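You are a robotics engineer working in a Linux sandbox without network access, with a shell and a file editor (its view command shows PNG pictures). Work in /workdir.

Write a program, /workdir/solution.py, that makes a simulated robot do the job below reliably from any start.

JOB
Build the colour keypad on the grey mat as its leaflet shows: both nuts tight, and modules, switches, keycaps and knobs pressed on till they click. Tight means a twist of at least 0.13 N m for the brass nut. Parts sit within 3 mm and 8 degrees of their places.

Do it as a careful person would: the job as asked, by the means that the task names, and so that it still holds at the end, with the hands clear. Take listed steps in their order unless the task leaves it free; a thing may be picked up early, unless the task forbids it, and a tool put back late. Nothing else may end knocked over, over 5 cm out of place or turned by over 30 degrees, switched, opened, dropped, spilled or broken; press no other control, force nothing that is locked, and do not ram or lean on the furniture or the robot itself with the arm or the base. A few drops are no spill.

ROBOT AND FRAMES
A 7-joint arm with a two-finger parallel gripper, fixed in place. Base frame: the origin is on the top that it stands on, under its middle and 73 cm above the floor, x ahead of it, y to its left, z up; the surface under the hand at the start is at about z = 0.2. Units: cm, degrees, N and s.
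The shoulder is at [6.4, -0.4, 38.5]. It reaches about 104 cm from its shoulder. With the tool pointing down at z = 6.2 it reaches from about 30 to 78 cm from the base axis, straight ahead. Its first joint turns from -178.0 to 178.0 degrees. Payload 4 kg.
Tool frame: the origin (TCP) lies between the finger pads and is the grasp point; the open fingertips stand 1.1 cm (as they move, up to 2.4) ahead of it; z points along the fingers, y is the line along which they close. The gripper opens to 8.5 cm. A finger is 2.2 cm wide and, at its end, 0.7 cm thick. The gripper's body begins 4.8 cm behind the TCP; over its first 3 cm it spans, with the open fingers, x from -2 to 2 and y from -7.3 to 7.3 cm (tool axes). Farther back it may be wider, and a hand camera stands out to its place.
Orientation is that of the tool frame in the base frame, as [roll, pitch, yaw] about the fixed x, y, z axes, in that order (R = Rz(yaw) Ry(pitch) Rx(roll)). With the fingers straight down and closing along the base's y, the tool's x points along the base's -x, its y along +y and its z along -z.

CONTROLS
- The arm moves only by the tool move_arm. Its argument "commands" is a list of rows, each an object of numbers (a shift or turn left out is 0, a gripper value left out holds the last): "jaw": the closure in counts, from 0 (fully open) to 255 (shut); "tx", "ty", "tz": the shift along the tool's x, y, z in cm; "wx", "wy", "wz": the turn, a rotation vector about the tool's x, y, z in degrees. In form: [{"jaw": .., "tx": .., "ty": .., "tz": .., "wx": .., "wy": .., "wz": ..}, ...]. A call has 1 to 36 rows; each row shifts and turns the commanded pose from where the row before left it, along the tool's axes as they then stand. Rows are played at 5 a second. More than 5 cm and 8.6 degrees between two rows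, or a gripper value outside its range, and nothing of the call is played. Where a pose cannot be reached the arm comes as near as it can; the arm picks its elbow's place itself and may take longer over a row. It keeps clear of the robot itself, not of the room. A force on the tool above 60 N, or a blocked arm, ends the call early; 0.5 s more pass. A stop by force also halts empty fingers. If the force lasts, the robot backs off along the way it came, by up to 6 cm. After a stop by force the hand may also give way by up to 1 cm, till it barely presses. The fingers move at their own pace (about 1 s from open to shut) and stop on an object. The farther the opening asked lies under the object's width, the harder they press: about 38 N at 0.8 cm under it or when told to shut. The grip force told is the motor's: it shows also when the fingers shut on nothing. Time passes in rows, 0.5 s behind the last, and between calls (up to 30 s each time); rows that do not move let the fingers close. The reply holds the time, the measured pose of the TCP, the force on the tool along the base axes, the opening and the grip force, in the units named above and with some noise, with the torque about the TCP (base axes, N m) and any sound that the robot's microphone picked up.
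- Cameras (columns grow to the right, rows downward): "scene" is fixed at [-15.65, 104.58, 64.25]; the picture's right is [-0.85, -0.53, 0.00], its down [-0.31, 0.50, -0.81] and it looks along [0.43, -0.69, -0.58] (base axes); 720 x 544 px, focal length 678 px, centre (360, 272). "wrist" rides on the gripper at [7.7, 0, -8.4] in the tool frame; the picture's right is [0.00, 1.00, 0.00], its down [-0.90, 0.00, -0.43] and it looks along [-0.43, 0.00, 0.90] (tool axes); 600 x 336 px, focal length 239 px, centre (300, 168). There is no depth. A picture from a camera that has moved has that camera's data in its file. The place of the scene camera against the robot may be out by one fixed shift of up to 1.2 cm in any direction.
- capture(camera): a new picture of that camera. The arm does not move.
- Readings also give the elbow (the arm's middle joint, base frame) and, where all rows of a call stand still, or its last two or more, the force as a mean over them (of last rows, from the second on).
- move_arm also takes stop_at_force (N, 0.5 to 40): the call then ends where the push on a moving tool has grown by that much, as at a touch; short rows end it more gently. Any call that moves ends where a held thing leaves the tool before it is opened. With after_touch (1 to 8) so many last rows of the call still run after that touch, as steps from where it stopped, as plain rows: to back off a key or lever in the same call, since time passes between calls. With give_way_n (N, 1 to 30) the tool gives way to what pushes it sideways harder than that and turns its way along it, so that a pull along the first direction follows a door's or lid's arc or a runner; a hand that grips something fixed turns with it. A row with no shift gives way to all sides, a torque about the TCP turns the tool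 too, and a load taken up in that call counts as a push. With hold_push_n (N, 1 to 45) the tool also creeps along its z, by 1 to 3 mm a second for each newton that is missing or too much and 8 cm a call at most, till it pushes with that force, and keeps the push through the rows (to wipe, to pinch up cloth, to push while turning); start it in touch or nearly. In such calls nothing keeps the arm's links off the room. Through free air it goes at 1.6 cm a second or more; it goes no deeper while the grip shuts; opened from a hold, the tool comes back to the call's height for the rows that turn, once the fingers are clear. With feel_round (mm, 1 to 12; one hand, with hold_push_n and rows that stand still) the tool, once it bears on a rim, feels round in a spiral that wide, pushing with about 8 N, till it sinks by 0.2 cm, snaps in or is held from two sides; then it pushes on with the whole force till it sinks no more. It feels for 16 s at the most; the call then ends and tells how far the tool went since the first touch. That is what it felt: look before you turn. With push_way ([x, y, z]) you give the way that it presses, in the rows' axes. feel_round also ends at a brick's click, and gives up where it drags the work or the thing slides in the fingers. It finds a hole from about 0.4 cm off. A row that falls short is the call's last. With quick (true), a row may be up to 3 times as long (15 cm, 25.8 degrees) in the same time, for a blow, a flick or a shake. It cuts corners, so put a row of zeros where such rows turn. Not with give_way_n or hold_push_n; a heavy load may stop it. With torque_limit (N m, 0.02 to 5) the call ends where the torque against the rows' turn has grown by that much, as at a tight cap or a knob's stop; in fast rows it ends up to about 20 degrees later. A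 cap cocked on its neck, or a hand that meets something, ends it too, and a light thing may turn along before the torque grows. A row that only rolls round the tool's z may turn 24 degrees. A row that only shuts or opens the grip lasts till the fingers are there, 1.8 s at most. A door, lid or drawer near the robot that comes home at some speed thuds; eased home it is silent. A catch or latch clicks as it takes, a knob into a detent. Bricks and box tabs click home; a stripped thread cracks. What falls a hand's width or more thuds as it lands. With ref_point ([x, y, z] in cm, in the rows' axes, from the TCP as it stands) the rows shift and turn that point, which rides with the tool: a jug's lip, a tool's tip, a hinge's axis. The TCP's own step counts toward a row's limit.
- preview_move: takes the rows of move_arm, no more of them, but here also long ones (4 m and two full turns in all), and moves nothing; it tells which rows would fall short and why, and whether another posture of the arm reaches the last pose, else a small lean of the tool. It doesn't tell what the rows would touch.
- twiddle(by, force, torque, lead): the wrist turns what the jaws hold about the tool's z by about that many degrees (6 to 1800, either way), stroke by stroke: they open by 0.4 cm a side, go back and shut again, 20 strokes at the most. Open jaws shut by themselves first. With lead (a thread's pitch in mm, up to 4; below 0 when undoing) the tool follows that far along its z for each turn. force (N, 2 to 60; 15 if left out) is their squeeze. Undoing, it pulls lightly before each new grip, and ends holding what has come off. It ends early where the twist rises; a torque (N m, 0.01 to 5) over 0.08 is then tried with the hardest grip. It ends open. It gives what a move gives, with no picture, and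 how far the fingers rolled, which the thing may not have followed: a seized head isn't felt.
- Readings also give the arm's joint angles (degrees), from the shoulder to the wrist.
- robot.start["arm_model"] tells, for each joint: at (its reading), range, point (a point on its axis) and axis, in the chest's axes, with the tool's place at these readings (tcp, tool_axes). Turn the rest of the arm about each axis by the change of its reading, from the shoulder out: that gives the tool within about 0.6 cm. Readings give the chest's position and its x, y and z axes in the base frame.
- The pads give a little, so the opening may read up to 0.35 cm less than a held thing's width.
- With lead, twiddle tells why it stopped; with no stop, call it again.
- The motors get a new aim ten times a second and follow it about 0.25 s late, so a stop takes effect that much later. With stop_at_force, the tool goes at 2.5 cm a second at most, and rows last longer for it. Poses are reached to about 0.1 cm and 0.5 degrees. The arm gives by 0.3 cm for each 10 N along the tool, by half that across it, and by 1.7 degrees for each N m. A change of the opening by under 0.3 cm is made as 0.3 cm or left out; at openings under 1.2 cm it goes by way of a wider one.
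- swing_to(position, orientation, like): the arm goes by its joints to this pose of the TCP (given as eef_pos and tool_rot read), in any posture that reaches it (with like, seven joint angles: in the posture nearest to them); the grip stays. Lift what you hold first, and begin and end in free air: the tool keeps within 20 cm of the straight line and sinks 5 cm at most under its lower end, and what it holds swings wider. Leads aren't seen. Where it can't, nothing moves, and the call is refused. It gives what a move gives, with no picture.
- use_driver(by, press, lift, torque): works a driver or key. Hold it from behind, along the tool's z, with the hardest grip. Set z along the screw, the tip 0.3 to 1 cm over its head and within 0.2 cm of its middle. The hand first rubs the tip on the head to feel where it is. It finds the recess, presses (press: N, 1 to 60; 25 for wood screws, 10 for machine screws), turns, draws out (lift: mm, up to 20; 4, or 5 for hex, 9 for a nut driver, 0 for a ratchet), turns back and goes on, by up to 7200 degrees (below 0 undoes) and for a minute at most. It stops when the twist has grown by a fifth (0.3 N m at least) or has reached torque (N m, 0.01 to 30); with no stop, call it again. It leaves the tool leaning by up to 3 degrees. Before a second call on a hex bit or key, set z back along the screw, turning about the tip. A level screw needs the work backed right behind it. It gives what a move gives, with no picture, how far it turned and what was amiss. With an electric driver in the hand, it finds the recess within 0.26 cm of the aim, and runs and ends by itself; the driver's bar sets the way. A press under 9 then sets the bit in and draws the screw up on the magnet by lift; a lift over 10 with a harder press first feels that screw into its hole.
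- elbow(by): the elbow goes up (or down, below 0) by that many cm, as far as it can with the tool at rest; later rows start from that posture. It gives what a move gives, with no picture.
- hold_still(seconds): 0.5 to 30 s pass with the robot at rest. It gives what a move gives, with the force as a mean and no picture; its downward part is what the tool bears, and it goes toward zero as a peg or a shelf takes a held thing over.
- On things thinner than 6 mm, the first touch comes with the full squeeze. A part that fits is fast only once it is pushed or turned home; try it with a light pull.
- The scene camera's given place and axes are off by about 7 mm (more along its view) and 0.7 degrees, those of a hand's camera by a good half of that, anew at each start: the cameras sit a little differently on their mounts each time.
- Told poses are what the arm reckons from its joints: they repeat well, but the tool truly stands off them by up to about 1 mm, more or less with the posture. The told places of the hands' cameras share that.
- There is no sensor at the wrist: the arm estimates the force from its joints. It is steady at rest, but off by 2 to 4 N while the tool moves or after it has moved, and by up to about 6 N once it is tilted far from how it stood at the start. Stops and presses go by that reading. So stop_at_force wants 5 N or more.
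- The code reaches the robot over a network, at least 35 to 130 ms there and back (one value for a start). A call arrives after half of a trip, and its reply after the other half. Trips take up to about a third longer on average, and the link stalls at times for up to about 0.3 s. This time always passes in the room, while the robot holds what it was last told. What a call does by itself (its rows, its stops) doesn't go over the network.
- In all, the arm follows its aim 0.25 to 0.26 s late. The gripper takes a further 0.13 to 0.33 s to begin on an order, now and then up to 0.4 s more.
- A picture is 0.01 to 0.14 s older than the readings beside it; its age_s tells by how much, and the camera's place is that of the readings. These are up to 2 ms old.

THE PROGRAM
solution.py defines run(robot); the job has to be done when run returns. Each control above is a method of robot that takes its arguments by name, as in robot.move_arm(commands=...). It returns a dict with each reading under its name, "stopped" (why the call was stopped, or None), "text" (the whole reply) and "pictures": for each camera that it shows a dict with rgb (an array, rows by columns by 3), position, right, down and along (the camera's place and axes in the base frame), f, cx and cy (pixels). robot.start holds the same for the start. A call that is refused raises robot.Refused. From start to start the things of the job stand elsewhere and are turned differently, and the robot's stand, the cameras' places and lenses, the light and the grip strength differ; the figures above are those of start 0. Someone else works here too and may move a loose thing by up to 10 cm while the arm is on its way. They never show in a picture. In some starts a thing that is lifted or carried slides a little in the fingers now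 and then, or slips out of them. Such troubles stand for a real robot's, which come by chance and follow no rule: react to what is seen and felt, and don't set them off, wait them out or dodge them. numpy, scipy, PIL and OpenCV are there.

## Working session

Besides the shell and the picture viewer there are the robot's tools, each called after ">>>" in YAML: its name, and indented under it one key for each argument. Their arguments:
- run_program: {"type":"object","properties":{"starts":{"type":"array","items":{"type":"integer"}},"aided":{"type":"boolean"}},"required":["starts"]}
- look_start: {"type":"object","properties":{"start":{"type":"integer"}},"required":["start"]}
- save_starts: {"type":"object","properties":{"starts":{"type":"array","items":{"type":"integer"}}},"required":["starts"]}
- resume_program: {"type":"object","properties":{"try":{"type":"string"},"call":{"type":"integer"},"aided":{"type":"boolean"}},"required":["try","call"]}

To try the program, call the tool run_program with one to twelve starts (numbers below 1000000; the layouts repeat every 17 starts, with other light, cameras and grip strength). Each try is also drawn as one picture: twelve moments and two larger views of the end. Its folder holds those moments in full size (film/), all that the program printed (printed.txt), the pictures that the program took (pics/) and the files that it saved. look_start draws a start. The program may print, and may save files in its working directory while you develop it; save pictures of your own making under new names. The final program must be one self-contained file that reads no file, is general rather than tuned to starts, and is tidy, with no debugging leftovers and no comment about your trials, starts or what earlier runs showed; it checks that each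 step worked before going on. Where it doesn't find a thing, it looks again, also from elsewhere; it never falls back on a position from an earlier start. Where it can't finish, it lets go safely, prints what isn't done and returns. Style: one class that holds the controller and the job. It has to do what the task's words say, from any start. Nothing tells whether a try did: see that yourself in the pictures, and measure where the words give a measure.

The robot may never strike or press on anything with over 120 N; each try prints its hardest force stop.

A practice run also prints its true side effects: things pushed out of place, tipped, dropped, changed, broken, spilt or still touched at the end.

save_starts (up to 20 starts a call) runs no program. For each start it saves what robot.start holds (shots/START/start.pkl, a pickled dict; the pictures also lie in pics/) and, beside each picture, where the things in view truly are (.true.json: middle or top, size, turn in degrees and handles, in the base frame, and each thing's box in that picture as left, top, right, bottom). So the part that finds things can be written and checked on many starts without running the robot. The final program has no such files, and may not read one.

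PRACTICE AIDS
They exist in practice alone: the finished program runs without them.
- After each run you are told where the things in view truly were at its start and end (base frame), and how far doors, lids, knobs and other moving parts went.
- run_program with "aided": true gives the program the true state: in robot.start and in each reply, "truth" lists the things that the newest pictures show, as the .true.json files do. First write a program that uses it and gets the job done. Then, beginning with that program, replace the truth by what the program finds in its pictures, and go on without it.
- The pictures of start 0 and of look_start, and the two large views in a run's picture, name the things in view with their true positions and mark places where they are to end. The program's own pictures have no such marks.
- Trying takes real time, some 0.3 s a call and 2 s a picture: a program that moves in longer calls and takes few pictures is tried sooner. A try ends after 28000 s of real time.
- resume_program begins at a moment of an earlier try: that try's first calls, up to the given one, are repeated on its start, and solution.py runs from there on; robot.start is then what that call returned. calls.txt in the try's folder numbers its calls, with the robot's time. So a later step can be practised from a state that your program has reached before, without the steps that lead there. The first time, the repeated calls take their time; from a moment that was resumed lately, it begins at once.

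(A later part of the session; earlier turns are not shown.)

View /workdir/v/a.png

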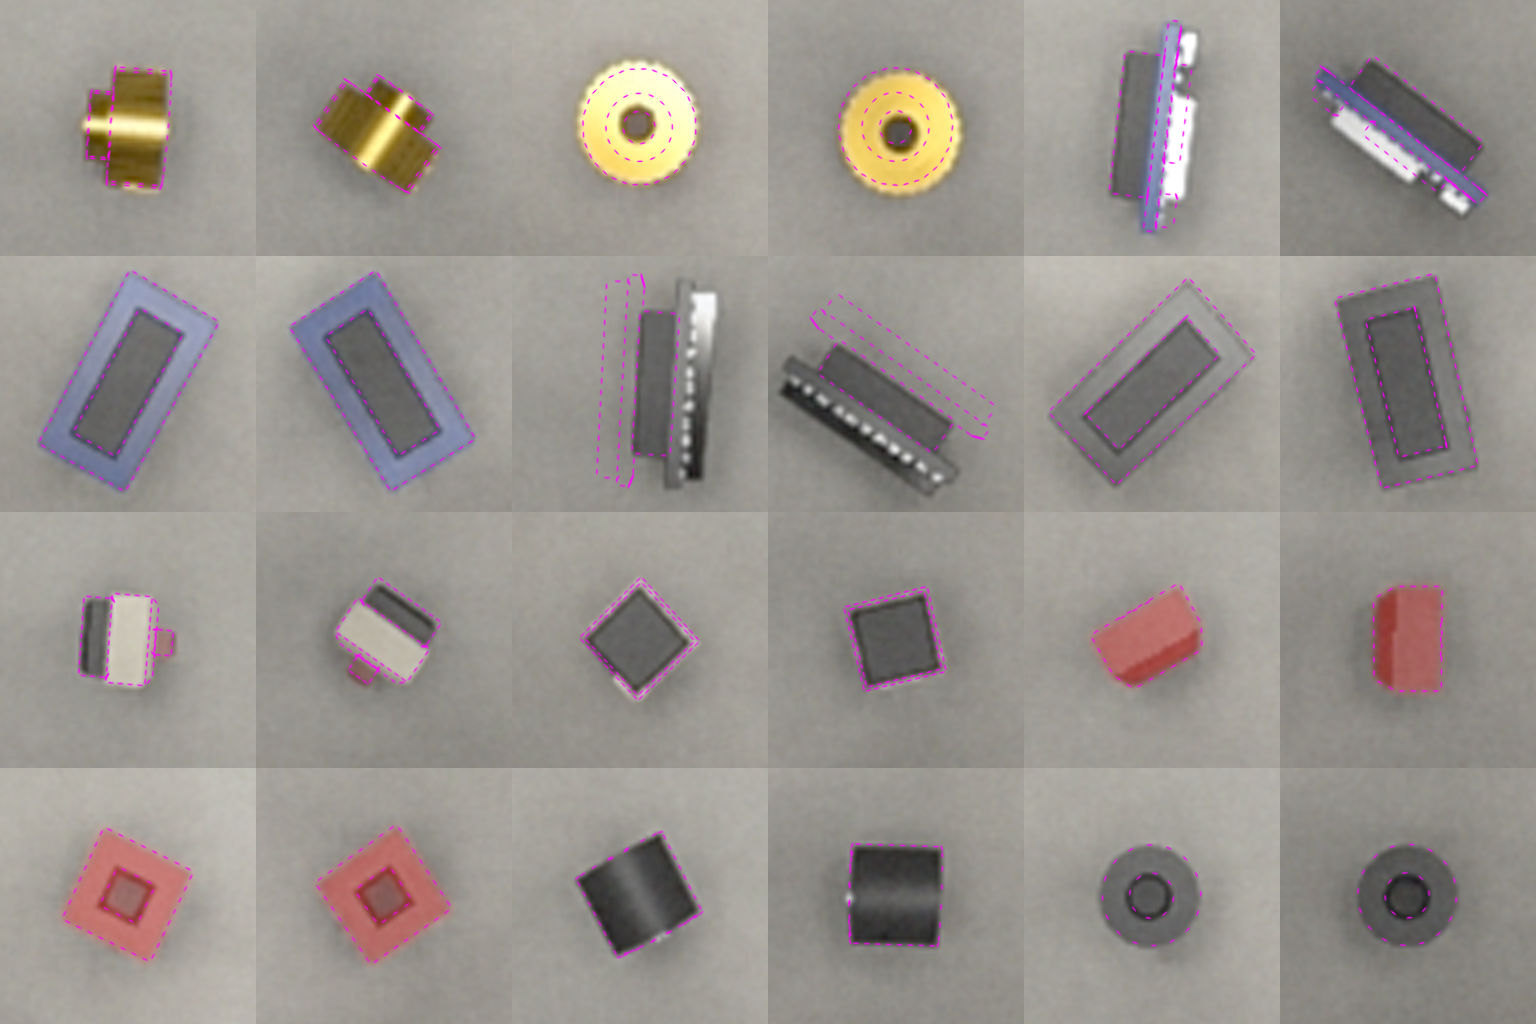

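```bash
cd /workdir && wc -l src/* && cat build.sh && cat src/a_geometry.py src/b_models.py
```

```text
   85 src/a_geometry.py
  217 src/b_models.py
  269 src/c_vision.py
   32 src/d_parts.py
  130 src/e_reach.py
   12 src/f_trouble.py
  258 src/g_controller.py
  141 src/h_survey.py
  205 src/i_hand.py
  256 src/j_keypad.py
    4 src/z_run.py
 1609 total
#!/bin/bash
cd /workdir; cat src/[a-d]_*.py > core.py; cat src/[a-z]_*.py > full.py
"""Builds the colour keypad on the grey mat, in the order of its leaflet.

Units are cm, degrees, N and N m. Poses are 4 x 4 matrices in the base frame unless named otherwise.
Things are found by fitting small solid models to the edges in the wrist camera's pictures.
"""
from dataclasses import dataclass
from functools import cache
from itertools import product
from types import SimpleNamespace

import cv2
import numpy as np
from scipy import fft
from scipy.spatial.transform import Rotation

# ---------------------------------------------------------------------------------------- geometry

UP = np.array([0.0, 0.0, 1.0])
inverse = np.linalg.inv
norm = np.linalg.norm


def shift(x=0.0, y=0.0, z=0.0):
    pose = np.eye(4)
    pose[:3, 3] = x, y, z
    return pose


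def turn(x=0.0, y=0.0, z=0.0):
    """The turn by a rotation vector."""
    pose = np.eye(4)
    pose[:3, :3] = Rotation.from_rotvec([x, y, z], degrees=True).as_matrix()
    return pose


def frame(x, y, z, yaw=0.0):
    return shift(x, y, z) @ turn(z=yaw)


def carry(pose, points):
    return np.asarray(points, float) @ pose[:3, :3].T + pose[:3, 3]


def rotation_vector(pose):
    return Rotation.from_matrix(pose[:3, :3]).as_rotvec(degrees=True)


def wrap(angle, period=360.0):
    return (angle + period / 2) % period - period / 2


def yaw_of(pose):
    return np.degrees(np.arctan2(-pose[0, 1], pose[1, 1]))


def tip_of(pose):
    """How far a pose is tipped about its own y axis."""
    return np.degrees(np.arctan2(-pose[2, 0], pose[2, 2]))


def tilt_of(pose):
    return np.degrees(np.arccos(np.clip(pose[2, 2], -1, 1)))


def apart(first, second):
    """The level distance between two poses."""
    return norm(first[:2, 3] - second[:2, 3])


def unit(vectors):
    return vectors / np.maximum(norm(vectors, axis=-1, keepdims=True), 1e-9)


def oblong(length, width, z, x=0.0, y=0.0):
    corners = np.array([[-1, -1, 0], [1, -1, 0], [1, 1, 0], [-1, 1, 0]])
    return corners * [length / 2, width / 2, 0] + [x, y, z]


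def disc(radius, z, x=0.0, y=0.0):
    count = 16 if radius > 0.4 else 8
    angles = np.arange(count) * 2 * np.pi / count
    radius /= np.cos(np.pi / count) ** 0.67
    return np.c_[x + radius * np.cos(angles), y + radius * np.sin(angles), np.full(count, z)]


# ------------------------------------------------------------------------------------------ models

# The step in (log brightness, red over green, yellow over blue) from the surroundings into each paint.
CONTRAST = {
    "light": (1.0, 0.0, 0.0), "dark": (-1.0, 0.0, 0.0), "black": (-1.0, 0.0, 0.0), "shadow": (-1.0, 0.0, 0.0),
    "red": (0.0, 0.7, 0.3), "green": (0.0, -0.9, 0.2), "blue": (0.0, -0.3, -0.8),
    "yellow": (0.0, 0.2, 0.8), "purple": (0.0, 0.5, -0.8), "white": (1.0, 0.0, 0.0),
    "cream": (0.9, 0.0, 0.8), "brass": (0.0, 0.3, 0.8), "wood": (0.0, 0.8, 0.8),
    "navy": (-0.25, -0.3, -0.9), "tin": (0.3, 0.3, 0.9), "bare": (0.0, 1.2, -0.3),
}
# The same for upright faces, which lie in the shade.
SIDE_CONTRAST = {**CONTRAST, "white": (-1.0, 0.0, 0.0)}
SHADED = ("red", "green", "blue", "yellow", "purple", "white", "cream", "brass")


def solid(paint, *levels):
    """A convex solid through the given outlines, from the bottom up; one outline makes a flat mark."""
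    sides = [unit(np.cross(np.roll(low, -1, 0) - low, high - low)) for low, high in zip(levels, levels[1:])]
    bands = [np.tile(-UP, (len(levels[0]), 1)), *sides, np.tile(UP, (len(levels[0]), 1))]
    edges = [(ring, np.roll(ring, -1, 0), below, above) for ring, below, above in zip(levels, bands, bands[1:])]
    edges += [(low, high, side, np.roll(side, 1, 0)) for low, high, side in zip(levels, levels[1:], sides)]
    normals = np.vstack([-UP, UP, *sides])
    anchors = np.vstack([levels[0][0], levels[-1][0], *levels[:-1]])
    corners = np.vstack(levels)
    return SimpleNamespace(paint=paint, levels=levels, corners=corners, low=corners.min(0), high=corners.max(0),
                           flat=not sides,
                           edges=[np.vstack(column) for column in zip(*edges)],
                           planes=np.c_[normals, -np.sum(normals * anchors, 1)])


def block(paint, length, width, bottom, top, x=0.0, y=0.0):
    return solid(paint, oblong(length, width, bottom, x, y), oblong(length, width, top, x, y))


def drum(paint, radius, bottom, top, x=0.0, y=0.0):
    return solid(paint, disc(radius, bottom, x, y), disc(radius, top, x, y))


def moved(solids, pose):
    return [solid(body.paint, *(carry(pose, level) for level in body.levels)) for body in solids]


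def model(solids, spacing, glinting=None):
    """Sample points along the edges of some solids, with the two faces that meet at each.

    A solid without paint only hides others. glinting is a second model, for a part that looks different where it
    mirrors the light.
    """
    rows = []
    for index, body in enumerate(solids):
        for start, end, first, second in zip(*body.edges) if body.paint else []:
            length = norm(end - start)
            count = max(1, int(length / spacing))
            for share in (np.arange(count) + 0.5) / count:
                rows.append([*(start + share * (end - start)), *unit(end - start), *first, *second,
                             *body.corners.mean(0), *CONTRAST[body.paint], index, min(1, length / spacing)])
    table = np.array(rows)
    paints = np.array([body.paint or "" for body in solids])[table[:, 18].astype(int)]
    corners = np.vstack([body.corners for body in solids])
    return SimpleNamespace(solids=solids, point=table[:, 0:3], tangent=table[:, 3:6], first=table[:, 6:9],
                           second=table[:, 9:12], inside=table[:, 12:15], contrast=table[:, 15:18],
                           side_contrast=np.array([SIDE_CONTRAST[paint] for paint in paints]),
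                           weight=table[:, 19], shaded=np.isin(paints, SHADED), paint=paints,
                           corners=corners, low=corners.min(0), high=corners.max(0), glinting=glinting)


# The keypad's frame: x runs from the modules to the knobs, y to the back row of keys, z = 0 under the base.
STUDS = (-10.8, 10.8)
SOCKETS = {"radio": -7.5, "screen": -4.1}
KEYS = {"red": (-0.8, 1.55), "green": (2.0, 1.55), "blue": (4.8, 1.55),
        "yellow": (-0.8, -1.55), "white": (2.0, -1.55), "purple": (4.8, -1.55)}
SHAFTS = ((7.9, 1.55), (7.9, -1.55))
MAT_TOP, RACK_TOP = 0.2, 1.2

PIN_ROWS = [solid("light", oblong(0.22, 3.25, 0.93, x)) for x in (-0.8, 0.8)]
PLUG = block("shadow", 0.9, 2.5, 0, 0.7)
GLASS = block("black", 1.42, 3.4, 0.92, 1.3)


def radio_fittings(paint):
    """The radio's shield, its socket at the front and its aerial at the back."""
    return [block(paint, 1.25, 1.7, 0.92, 1.2, 0, 0.28), block(paint, 0.72, 0.56, 0.92, 1.24, 0, -1.47),
            solid(paint, oblong(1.22, 0.42, 0.93, 0, 1.49))]


MODELS = {
    "mat": model([solid("dark", oblong(55, 32, 0))], 1.0),
    "leaflet": model([solid("dark", oblong(18.55, 5.2, 0, 10.3, 4.4))], 0.3),
    "rack": model([block("wood", 1.0, 16.0, 0, 1.0, x) for x in (-6.5, 6.5)] + [block("wood", 12, 1.0, 0, 0.6)], 0.5),
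    "base": model([block("dark", 24.95, 6.95, 0.35, 1.0), solid("light", oblong(24.7, 6.7, 1.0))]
                  + [block("dark", 19, 0.6, 1.0, 1.6, 0, y) for y in (-2, 2)]
                  + [solid("brass", disc(0.55, 1.45, x)) for x in STUDS]
                  + [solid("light", disc(0.2, 3.3, x)) for x in STUDS], 0.4),
    "board": model([solid("green", oblong(23.56, 5.8, 0.2))]
                   + [block(None, 20, 0.35, 0, 0.6, 0, y) for y in (-2.8, 2.8)]
                   + [solid("brass", disc(0.63, 0.6, x)) for x in STUDS]
                   + [solid("dark", disc(0.3, 0.6, x)) for x in STUDS]
                   + [block("bare", 1.55, 3.14, 0.2, 1.05, x) for x in SOCKETS.values()]
                   + [block("bare", 1.2, 1.2, 0.2, 0.62, *at) for at in SHAFTS]
                   + [solid("light", oblong(0.44, 0.4, 0.28, x, y - 0.38)) for x, y in KEYS.values()]
                   + [solid("bare", oblong(1.1, 0.44, 0.28, x, y + 0.32)) for x, y in KEYS.values()], 0.35),
    "plate": model([solid("light", oblong(23.6, 5.79, 0.3))]
                   + [solid("dark", disc(0.3, 0.3, x)) for x in STUDS]
                   + [solid("dark", oblong(1.74, 3.32, 0.3, x)) for x in SOCKETS.values()]
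                   + [solid("dark", oblong(1.4, 1.4, 0.3, *at)) for at in KEYS.values()]
                   + [solid("dark", disc(0.55, 0.3, *at)) for at in SHAFTS], 0.35),
    "nut": model([drum("brass", 1.04, 0.4, 1.4), solid("dark", disc(0.25, 1.4)),
                  drum("brass", 0.6, 0, 0.4), solid("dark", disc(0.29, 0))], 0.2),
    "radio": model([block("navy", 1.9, 3.6, 0.7, 0.92), *radio_fittings("tin"), PLUG], 0.2,
                   glinting=model([*PIN_ROWS, *radio_fittings("light")], 0.2)),
    "screen": model([block("black", 1.9, 3.6, 0.7, 0.92), GLASS, PLUG], 0.2, glinting=model([*PIN_ROWS, GLASS], 0.2)),
    "switch": model([solid("cream", oblong(1.55, 1.55, 0.5), oblong(1.55, 1.55, 1.2), oblong(1.27, 1.27, 1.33)),
                     block("red", 0.45, 0.45, 1.33, 1.65), block("shadow", 1.38, 1.38, 0, 0.5)], 0.15),
    "knob": model([drum("black", 0.88, 0, 1.62), solid("light", disc(0.72, 1.62)), solid("shadow", disc(0.4, 0))], 0.2),
    **{colour: model([solid(colour, oblong(1.79, 1.79, 0), oblong(1.79, 1.79, 0.8), oblong(1.4, 1.4, 1.2)),
                      solid("shadow", oblong(0.76, 0.76, 0))], 0.2)
       for colour in KEYS},
}
OUTLINES = {**MODELS, "base": model([solid("dark", oblong(24.95, 6.95, 1.0))] + MODELS["base"].solids[2:6], 0.4)}


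def part(period, width, grip, entry, bulk, hue=None, chance=0.45):
    """What the job needs to know of a kind of part.

    period is the turn after which it looks the same, width its size between the fingers, grip the height of the
    fingertips over its bottom, entry the height over its seat at which it can first meet the keypad, bulk the room
    it takes, hue its colour, and chance the likeness that other things reach.
    """
    return SimpleNamespace(period=period, width=width, grip=grip, entry=entry, bulk=bulk, hue=hue, chance=chance)


def lump(length, width, height, x=0.0):
    return [block("dark", length, width, 0, height, x)]


CAP_HUES = {"red": (0.93, 0.52), "green": (-0.67, 0.22), "blue": (-0.22, -0.71),
            "yellow": (0.18, 0.8), "white": (0.03, 0.05), "purple": (0.4, -0.35)}
PARTS = {
    "rack": part(180, None, None, None, MODELS["rack"].solids, chance=0.08),
    "base": part(180, 7.0, 0.2, None, lump(25, 7, 1.6) + [lump(1, 1, 3.3, x)[0] for x in STUDS], chance=0.33),
    "board": part(360, 5.8, 0.05, 1.7, lump(23.6, 5.8, 0.6) + lump(5, 3.2, 1.05, -5.8) + lump(0.6, 3.7, 2.3, 7.9),
                  chance=0.35),
    "plate": part(360, 5.8, -0.6, 1.7, lump(23.6, 5.8, 0.3), chance=0.4),
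    "nut": part(15, 2.1, 0.35, 0.8, lump(1.9, 1.9, 1.4), (0.3, 0.7)),
    "radio": part(360, 3.6, 0.55, 0.65, lump(1.9, 3.6, 1.3), (-0.08, -0.28), 0.34),
    "screen": part(180, 3.6, 0.55, 0.65, lump(1.9, 3.6, 1.3), (0.03, 0.03), 0.48),
    "switch": part(90, 1.55, 0.65, 0.5, lump(1.55, 1.55, 1.65), (0.2, 0.2), 0.38),
    "knob": part(15, 1.76, 0.45, 1.15, lump(1.6, 1.6, 1.62), (0.02, 0.02)),
    **{colour: part(90, 1.8, 0.15, 0.4, lump(1.8, 1.8, 1.2), hue) for colour, hue in CAP_HUES.items()},
}
SMALL = [kind for kind, entry in PARTS.items() if entry.hue]

# The leaflet's steps: each part with its seat in the keypad's frame.
STEPS = [SimpleNamespace(kind=kind, seat=shift(*at)) for kind, *at in (
    ("base", 0, 0, 0), ("board", 0, 0, 1.6), ("plate", 0, 0, 2.2),
    *(("nut", x, 0, 2.5) for x in STUDS),
    *((kind, x, 0, 2.02) for kind, x in SOCKETS.items()),
    *(("switch", *at, 2.0) for at in KEYS.values()),
    *((colour, *at, 3.3) for colour, at in KEYS.items()),
    *(("knob", *at, 2.75) for at in SHAFTS))]


@dataclass(eq=False)
class Thing:
    """Something that is thought to lie at a pose; score is its last likeness, merit all the evidence for it."""

    kind: str
    pose: np.ndarray
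    score: float = 0.0
    merit: float = 1.0
    grip: np.ndarray = None

    def __post_init__(self):
        self.bulk = PARTS[self.kind].bulk

    @property
    def middle(self):
        return middle_of(self.kind, self.pose)

    @property
    def toppled(self):
        return tilt_of(self.pose) > 5


def middle_of(kind, pose):
    return carry(pose, (MODELS[kind].low + MODELS[kind].high) / 2)


def resting(kind, spot, yaw, tip=0.0):
    """The pose of a small part that is tipped about its y axis and stands on a spot."""
    pose = turn(z=yaw) @ turn(y=tip)
    return shift(*(spot - np.append(middle_of(kind, pose)[:2], carry(pose, MODELS[kind].corners)[:, 2].min()))) @ pose


def nearest_twin(kind, pose, other):
    """Of the poses in which a part looks the same, the one that is turned most like another."""
    twins = [pose @ turn(z=spin) for spin in range(0, 360, PARTS[kind].period)]
    return max(twins, key=lambda twin: twin[:2, 1] @ other[:2, 1] - 2 * abs(twin[2, 1] - other[2, 1]))


def fingertip(opening):
    """How far the fingertips stand ahead of the TCP; they swing on an arc."""
    return 1.1 + 5.715 * (np.sqrt(1 - (opening / 11.43 - 0.094) ** 2) - 0.759)


def finger_solids(opening):
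    """What the gripper hides from the wrist camera, in the tool frame."""
    tip, solids = fingertip(opening), [block("black", 4.4, 15, -9, -4.0)]
    for side in (-1, 1):
        inner = side * opening / 2
        solids += [solid("black", oblong(2.3, 1.7, tip - 3.8, 0, inner + side * 0.8),
                         oblong(2.3, 0.85, tip, 0, inner + side * 0.38)),
                   solid("black", oblong(4, 7, -5, 0, inner + side * 3.5),
                         oblong(2.6, 3, tip - 3.8, 0, inner + side * 1.5))]
    return solids
```

```bash
cd /workdir && cat src/c_vision.py src/d_parts.py
```

```text
# ------------------------------------------------------------------------------------------ vision


def told_camera(picture):
    pose = shift(*picture["position"])
    axes = np.column_stack([picture["right"], picture["down"], picture["along"]])
    pose[:3, :3] = Rotation.from_matrix(axes).as_matrix()
    return pose


def neutral_colour(rgb):
    """The colour of the dull surfaces that fill most of a picture."""
    pixels = cv2.blur(rgb.astype(np.float32), (5, 5))[::4, ::4].reshape(-1, 3)
    brightness = pixels.mean(1)
    return np.median(pixels[brightness > 0.6 * np.median(brightness)], axis=0)


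def make_view(picture, camera, neutral):
    """A picture as (log brightness, red over green, yellow over blue), with the neutral colour at zero."""
    rgb = cv2.GaussianBlur(picture["rgb"].astype(np.float32), (0, 0), 0.6) / np.float32(neutral)
    red, green, blue = rgb.transpose(2, 0, 1)
    level = rgb.mean(2)
    image = np.dstack([np.log((level + 0.3) / 1.3), (red - green) / (level + 0.25),
                       ((red + green) / 2 - blue) / (level + 0.25)]).astype(np.float32)
    return SimpleNamespace(picture=picture, image=image, slope=np.dstack(np.gradient(image, axis=(1, 0))),
                           camera=camera, focal=picture["f"], centre=np.array([picture["cx"], picture["cy"]]),
                           size=np.array(image.shape[1::-1]), blockers=[])


def project(view, points):
    local = (np.asarray(points) - view.camera[:3, 3]) @ view.camera[:3, :3]
    return view.centre + view.focal * local[..., :2] / np.maximum(local[..., 2:], 1e-3)


def unproject(view, pixel, z):
    ray = view.camera[:3, :3] @ np.append((np.asarray(pixel) - view.centre) / view.focal, 1.0)
    return view.camera[:3, 3] + ray * (z - view.camera[2, 3]) / min(ray[2], -1e-3)


def sample(image, pixels):
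    """Values at (rows, columns, 2) sub-pixel places."""
    places = np.clip(pixels - 0.5, -9, 9999).astype(np.float32)
    return cv2.remap(image, places, None, cv2.INTER_LINEAR, borderMode=cv2.BORDER_REPLICATE)


def hidden(points, eye, solids):
    """Which points have one of the solids between them and the eye, all in the same frame."""
    result = np.zeros(len(points), bool)
    for body in solids:
        if not body.flat:
            height = points @ body.planes[:, :3].T + body.planes[:, 3] + 0.02
            slope = (eye - points) @ body.planes[:, :3].T
            crossing = -height / np.where(np.abs(slope) < 1e-9, 1e-9, slope)
            enter = np.where(slope < 0, crossing, 0).max(1)
            result |= np.maximum(enter, 0) < np.where(slope >= 0, crossing, 1).min(1).clip(max=1)
    return result


def in_sight(view, points):
    """Which points lie in the picture and clear of the hand and what it holds."""
    pixels = project(view, points)
    seen = np.all((pixels > 3) & (pixels < view.size - 3), axis=1)
    for pose, solids in view.blockers:
        back = inverse(pose)
        seen[seen] = ~hidden(carry(back, points[seen]), carry(back, view.camera[:3, 3]), solids)
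    return seen


def visible_edges(view, shape, pose):
    """The edge points of a model that a view should show: outlines, and creases under lit faces."""
    eye = carry(inverse(pose), view.camera[:3, 3])
    ray = eye - shape.point
    first, second = np.sum(shape.first * ray, 1) > 0, np.sum(shape.second * ray, 1) > 0
    lighter = (shape.first - shape.second) @ pose[2, :3]
    crease = first & second & shape.shaded & (np.abs(lighter) > 0.3)
    face = np.where(first[:, None], shape.first, shape.second)
    steep = (face @ pose[2, :3] < 0.3) & (np.sum(face * unit(ray), 1) > 0.2)
    contrast = np.where(steep[:, None], shape.side_contrast, shape.contrast)
    chosen = np.flatnonzero((first != second) | crease)
    chosen = chosen[~hidden(shape.point[chosen], eye, shape.solids)]
    chosen = chosen[in_sight(view, carry(pose, shape.point[chosen]))]
    crease, point = crease[chosen, None], shape.point[chosen]
    outward = np.where(crease, (shape.second - shape.first)[chosen] * np.sign(lighter[chosen, None]),
                       point - shape.inside[chosen])
    across = np.cross(ray[chosen], shape.tangent[chosen])
    across = (across * np.sign(np.sum(across * outward, 1, keepdims=True))) @ pose[:3, :3].T
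    in_picture = across @ view.camera[:3, :2]
    point = carry(pose, point)
    depth = (point - view.camera[:3, 3]) @ view.camera[:3, 2:3]
    scale = view.focal / depth / np.maximum(norm(in_picture, axis=1, keepdims=True), 1e-9)
    return SimpleNamespace(point=point, pixel=project(view, point), normal=unit(in_picture), gain=across * scale,
                           contrast=np.where(crease, [1.0, 0.0, 0.0], contrast[chosen]), paint=shape.paint[chosen],
                           course=shape.tangent[chosen, :2] ** 2,
                           weight=shape.weight[chosen] * np.where(crease[:, 0], 0.5, 1.0))


def measure_edges(view, edges, reach):
    """For each edge point: how many pixels outward the nearest fitting step lies, and how clear it is."""
    steps = np.arange(-reach - 1.5, reach + 1.6, 0.5)
    profile = sample(view.image, edges.pixel[:, None] + edges.normal[:, None] * steps[:, None])
    profile = np.einsum("nsc,nc->ns", profile, edges.contrast)
    drop, steps = profile[:, :-2] - profile[:, 2:], steps[1:-1]
    before, middle, after = drop[:, :-2], drop[:, 1:-1], drop[:, 2:]
    merit = np.sqrt(middle.clip(0)) * ((middle >= before) & (middle > after))
    merit *= np.exp(-0.5 * (steps[1:-1] / (0.8 * reach)) ** 2)
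    best = np.arange(len(drop)), merit.argmax(1)
    bend = np.minimum(before[best] - 2 * middle[best] + after[best], -1e-6)
    offset = steps[1:-1][best[1]] + np.clip(0.25 * (before[best] - after[best]) / bend, -0.5, 0.5)
    strength = middle[best].clip(0) * (merit[best] > 0)
    return offset, strength ** 2 / (strength ** 2 + 0.03 ** 2)


def best_shift(view, edges, reach):
    """The whole-pixel shift that lays a model's edges best on the picture's, and how well they lie then."""
    steps = np.arange(-reach, reach + 1)
    columns = np.clip(edges.pixel[:, :1].astype(int) + steps, 0, view.size[0] - 1)
    rows = np.clip(edges.pixel[:, 1:].astype(int) + steps, 0, view.size[1] - 1)
    wanted = -(edges.normal[:, :, None] * edges.contrast[:, None]).reshape(-1, 6, 1).astype(np.float32)
    drop = (view.slope[rows[:, :, None], columns[:, None]].reshape(len(rows), -1, 6) @ wanted)[..., 0]
    scores = edges.weight @ (drop / (np.abs(drop) + 0.04)) / edges.weight.sum()
    row, column = divmod(scores.argmax(), len(steps))
    return np.array([steps[column], steps[row]]), scores.max()


def looks_of(view, shape, pose):
    """The visible edges of each look that a model has."""
    looks = [visible_edges(view, look, pose) for look in (shape, shape.glinting) if look]
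    return [edges for edges in looks if len(edges.point) >= 6]


def likeness(view, shape, pose):
    """How well a view agrees with a model at a pose, from -1 to 1; the paint that agrees least counts extra."""
    best = 0.0
    for edges in looks_of(view, shape, pose):
        sides = sample(view.image, edges.pixel[:, None] + edges.normal[:, None] * [[-1], [1]])
        drop = np.sum((sides[:, 0] - sides[:, 1]) * edges.contrast, axis=1)
        agreement, weight = drop / (np.abs(drop) + 0.08), edges.weight / edges.weight.sum()
        paints = [weight * (edges.paint == paint) for paint in set(edges.paint) - {"shadow"}]
        least = min((share @ agreement / share.sum() for share in paints if share.sum() > 0.06), default=0.0)
        best = max(best, 0.6 * weight @ agreement + 0.4 * least)
    return best


def edge_equations(view, shape, pose, reach):
    """Offsets of a model's edges in a view, with robust weights and the share that is borne out."""
    looks = looks_of(view, shape, pose)
    if not looks:
        return None
    edges = looks[0] if len(looks) == 1 else max(looks, key=lambda look: best_shift(view, look, 1)[1])
    edges.offset, clarity = measure_edges(view, edges, reach)
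    edges.trust = edges.weight * clarity / (1 + (edges.offset / (0.35 * reach)) ** 2)
    edges.borne = edges.weight * clarity * np.exp(-0.5 * (edges.offset / 0.8) ** 2)
    return edges


def motion_rows(edges, pivot):
    """The pixels by which each edge point moves per cm and per degree about a pivot."""
    return np.c_[edges.gain, np.radians(np.cross(edges.point - pivot, edges.gain))]


def nudged(pose, step):
    """A pose moved by a shift and a turn about its own origin, both along the base axes."""
    return shift(*(pose[:3, 3] + step[:3])) @ turn(*step[3:]) @ shift(*-pose[:3, 3]) @ pose


LYING = (9, 9, 1e-3, 1e-3, 1e-3, 90)
FREE = (9, 9, 0.3, 20, 20, 90)


def refine(views, shape, pose, doubt=LYING, reaches=(4, 3, 2, 2, 1.5, 1.5), axes=np.eye(3)):
    """Fits a model's pose to the views. doubt is how far the shifts and turns along axes may be out.

    The support is the share of its edges that is borne out, along its length or its width, whichever is less.
    """
    basis = np.kron(np.eye(2), axes) * doubt
    total, found = np.zeros(6), []
    for reach in reaches:
        found = [edges for view in views if (edges := edge_equations(view, shape, pose, reach))]
        if not found:
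            return SimpleNamespace(pose=pose, support=0.0)
        rows = np.vstack([motion_rows(edges, pose[:3, 3]) for edges in found]) @ basis
        weighted = rows.T * np.concatenate([edges.trust for edges in found])
        step = np.linalg.solve(weighted @ rows + np.eye(6),
                               weighted @ np.concatenate([edges.offset for edges in found]) - total)
        pose, total = nudged(pose, basis @ step), total + step
    support = sum(edges.borne @ edges.course for edges in found) / sum(
        edges.weight @ edges.course + 0.5 for edges in found)
    return SimpleNamespace(pose=pose, support=support.min())


def refine_long(views, shape, pose, along=0.8, across=0.0):
    """Fits a long thing that may be out by so much along and across its length."""
    level = turn(z=yaw_of(pose))
    fits = [refine(views, shape, shift(*carry(level, (x, y, 0))) @ pose) for x, y in product(
        *(np.arange(-slack, slack + 0.01, 0.4) for slack in (along, across)))]
    return refine(views, shape, max(fits, key=lambda fit: fit.support).pose)


def scan(views, shape, z, middle, within, scale, yaws, dull_inside=False):
    """Searches the table round a point for a large flat thing; gives its likeliest pose and the score."""
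    count = fft.next_fast_len(int(2 * (within + shape.high[0] + 3) * scale))
    line = (np.arange(count) - count // 2) / scale
    grid = np.dstack([*np.meshgrid(line + middle[0], line + middle[1]), np.full((count, count), z + shape.point[0, 2])])
    kinds, kind_of = np.unique(shape.contrast, axis=0, return_inverse=True)
    slopes, colour, cover = np.zeros((len(kinds), count, count), complex), np.zeros((count, count)), 0
    for view in views:
        seen = cv2.erode(in_sight(view, grid.reshape(-1, 3)).reshape(count, count).astype(np.uint8), np.ones((5, 5)))
        pixels_per_cell = view.focal / norm(view.camera[:3, 3] - [*middle, z]) / scale
        image = sample(cv2.GaussianBlur(view.image, (0, 0), max(0.5, 0.6 * pixels_per_cell)), project(view, grid))
        down, right = np.gradient(np.moveaxis(image @ kinds.T, 2, 0), axis=(1, 2))
        slopes += seen * (right + 1j * down) / (np.hypot(right, down) + 0.03)
        colour += seen * np.minimum(norm(image[..., 1:], axis=2) / 0.3, 1)
        cover = cover + seen
    spectra, colour = fft.fft2(slopes / np.maximum(cover, 1)), colour / np.maximum(cover, 1)
    colour_spectrum = fft.fft2(colour)
    barred = (norm(grid[..., :2], axis=2) < shape.high[1] + 12) | (np.hypot(*np.meshgrid(line, line)) > within)
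    level = np.abs(shape.tangent[:, 2]) < 0.1
    weight = shape.weight * level / np.sum(shape.weight * level)
    normal = shape.tangent[:, 1] - 1j * shape.tangent[:, 0]
    best = (-np.inf, None)
    for yaw in yaws:
        cells = np.round(carry(turn(z=yaw), shape.point)[:, :2] * scale).astype(int)
        stamp = np.zeros(spectra.shape, complex)
        np.add.at(stamp, (kind_of, cells[:, 1], cells[:, 0]), -normal * weight * np.exp(1j * np.radians(yaw)))
        product = np.sum(spectra * np.conj(fft.fft2(stamp)), axis=0)
        if dull_inside:
            area = cv2.fillConvexPoly(np.zeros((count, count)), cv2.convexHull(cells + count // 2), 1.0)
            product -= colour_spectrum * np.conj(fft.fft2(fft.ifftshift(area))) / area.sum()
        scores = fft.ifft2(product).real - 9 * barred
        row, column = np.unravel_index(scores.argmax(), scores.shape)
        if scores[row, column] > best[0]:
            best = (scores[row, column], frame(*grid[row, column, :2], z, yaw))
    return SimpleNamespace(score=best[0], pose=best[1])


def plate_in_view(view, plate):
    """The plate's pose in the camera's own frame, however far the camera's told place is out."""
    fits = [refine([view], MODELS["plate"], plate @ shift(*offset), (9, 9, 2, 3, 3, 9), (8, 6, 4, 3, 2, 1.5))
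            for offset in product((0, -0.6, 0.6, -1.2, 1.2), (-0.5, 0.5), (-0.5, 0.5))]
    return inverse(view.camera) @ max(fits, key=lambda fit: fit.support).pose


def calibrate(views, mount, plate, height_doubt, guides=None):
    """Fits the wrist camera's place on the tool, and the plate's pose, to views of the plate.

    guides are the plate's poses in each camera's frame; they lead the first steps.
    """
    doubt = np.array([1, 1, 1, 0.6, 0.6, 0.6, 9, 9, height_doubt, 1e-3, 1e-3, 3])
    total = np.zeros(12)
    for count, reach in enumerate((4, 4, 4, 3, 2, 2, 1.5, 1.5)):
        normal, demand, supports = np.eye(12), -total, []
        for index, view in enumerate(views):
            view.camera = view.tool @ mount
            edges = edge_equations(view, MODELS["plate"], plate, reach)
            supports.append(edges.borne.sum() / edges.weight.sum() if edges else 0.0)
            if edges:
                if guides and count < 2:
                    led = project(view, carry(view.camera @ guides[index] @ inverse(plate), edges.point))
                    edges.offset, edges.trust = np.sum((led - edges.pixel) * edges.normal, 1), edges.weight / 10
                of_camera = -motion_rows(edges, view.camera[:3, 3]) @ np.kron(np.eye(2), view.tool[:3, :3])
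                rows = np.c_[of_camera, motion_rows(edges, plate[:3, 3])] * doubt
                normal += (rows.T * edges.trust) @ rows
                demand = demand + (rows.T * edges.trust) @ edges.offset
        step = np.linalg.solve(normal, demand)
        total += step
        mount, plate = nudged(mount, (step * doubt)[:6]), nudged(plate, (step * doubt)[6:])
    return SimpleNamespace(mount=mount, plate=plate, support=min(supports))


def blobs(view, middle, within):
    """Places round a point where something small stands out from its surroundings, with its colour."""
    line = np.arange(-within - 3, within + 3, 1 / 6)
    grid = np.dstack([*np.meshgrid(line + middle[0], line + middle[1]), np.full((len(line),) * 2, 0.9)])
    image = sample(cv2.GaussianBlur(view.image, (0, 0), 0.6), project(view, grid))
    background = cv2.medianBlur(np.clip(image * 80 + 128, 0, 255).astype(np.uint8), 31) / 80 - 1.6
    excess = norm(image - background, axis=2)
    salience = cv2.GaussianBlur(excess / (excess + 0.25), (0, 0), 3.5)
    peaks = (salience == cv2.dilate(salience, np.ones((11, 11)))) & (salience > 0.25)
    peaks &= norm(grid[..., :2] - middle[:2], axis=2) < within
    weight = excess[..., None] ** 2
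    colour = cv2.blur(image * weight, (7, 7)) / (cv2.blur(weight, (7, 7))[..., None] + 1e-9)
    seen = in_sight(view, grid[peaks])
    return [SimpleNamespace(point=point, colour=tint) for point, tint in zip(grid[peaks][seen], colour[peaks][seen])]


def locate(view, kind, poses, reach):
    """The best fit of a small part near the given poses, which may be out by reach."""
    shape, trials = MODELS[kind], []
    for pose in poses:
        centre = carry(pose, (shape.low + shape.high) / 2)
        for edges in looks_of(view, shape, pose):
            pixels, score = best_shift(view, edges, int(reach * view.focal / norm(centre - view.camera[:3, 3])) + 1)
            trials.append((score, shift(*(unproject(view, project(view, centre) + pixels, centre[2]) - centre)) @ pose))
    if not trials:
        return None
    pose = refine([view], shape, max(trials, key=lambda trial: trial[0])[1], reaches=(2.5, 2, 1.5)).pose
    if in_sight(view, carry(pose, shape.point)).mean() < 0.8:
        return None
    return Thing(kind, pose, likeness(view, shape, pose))
```

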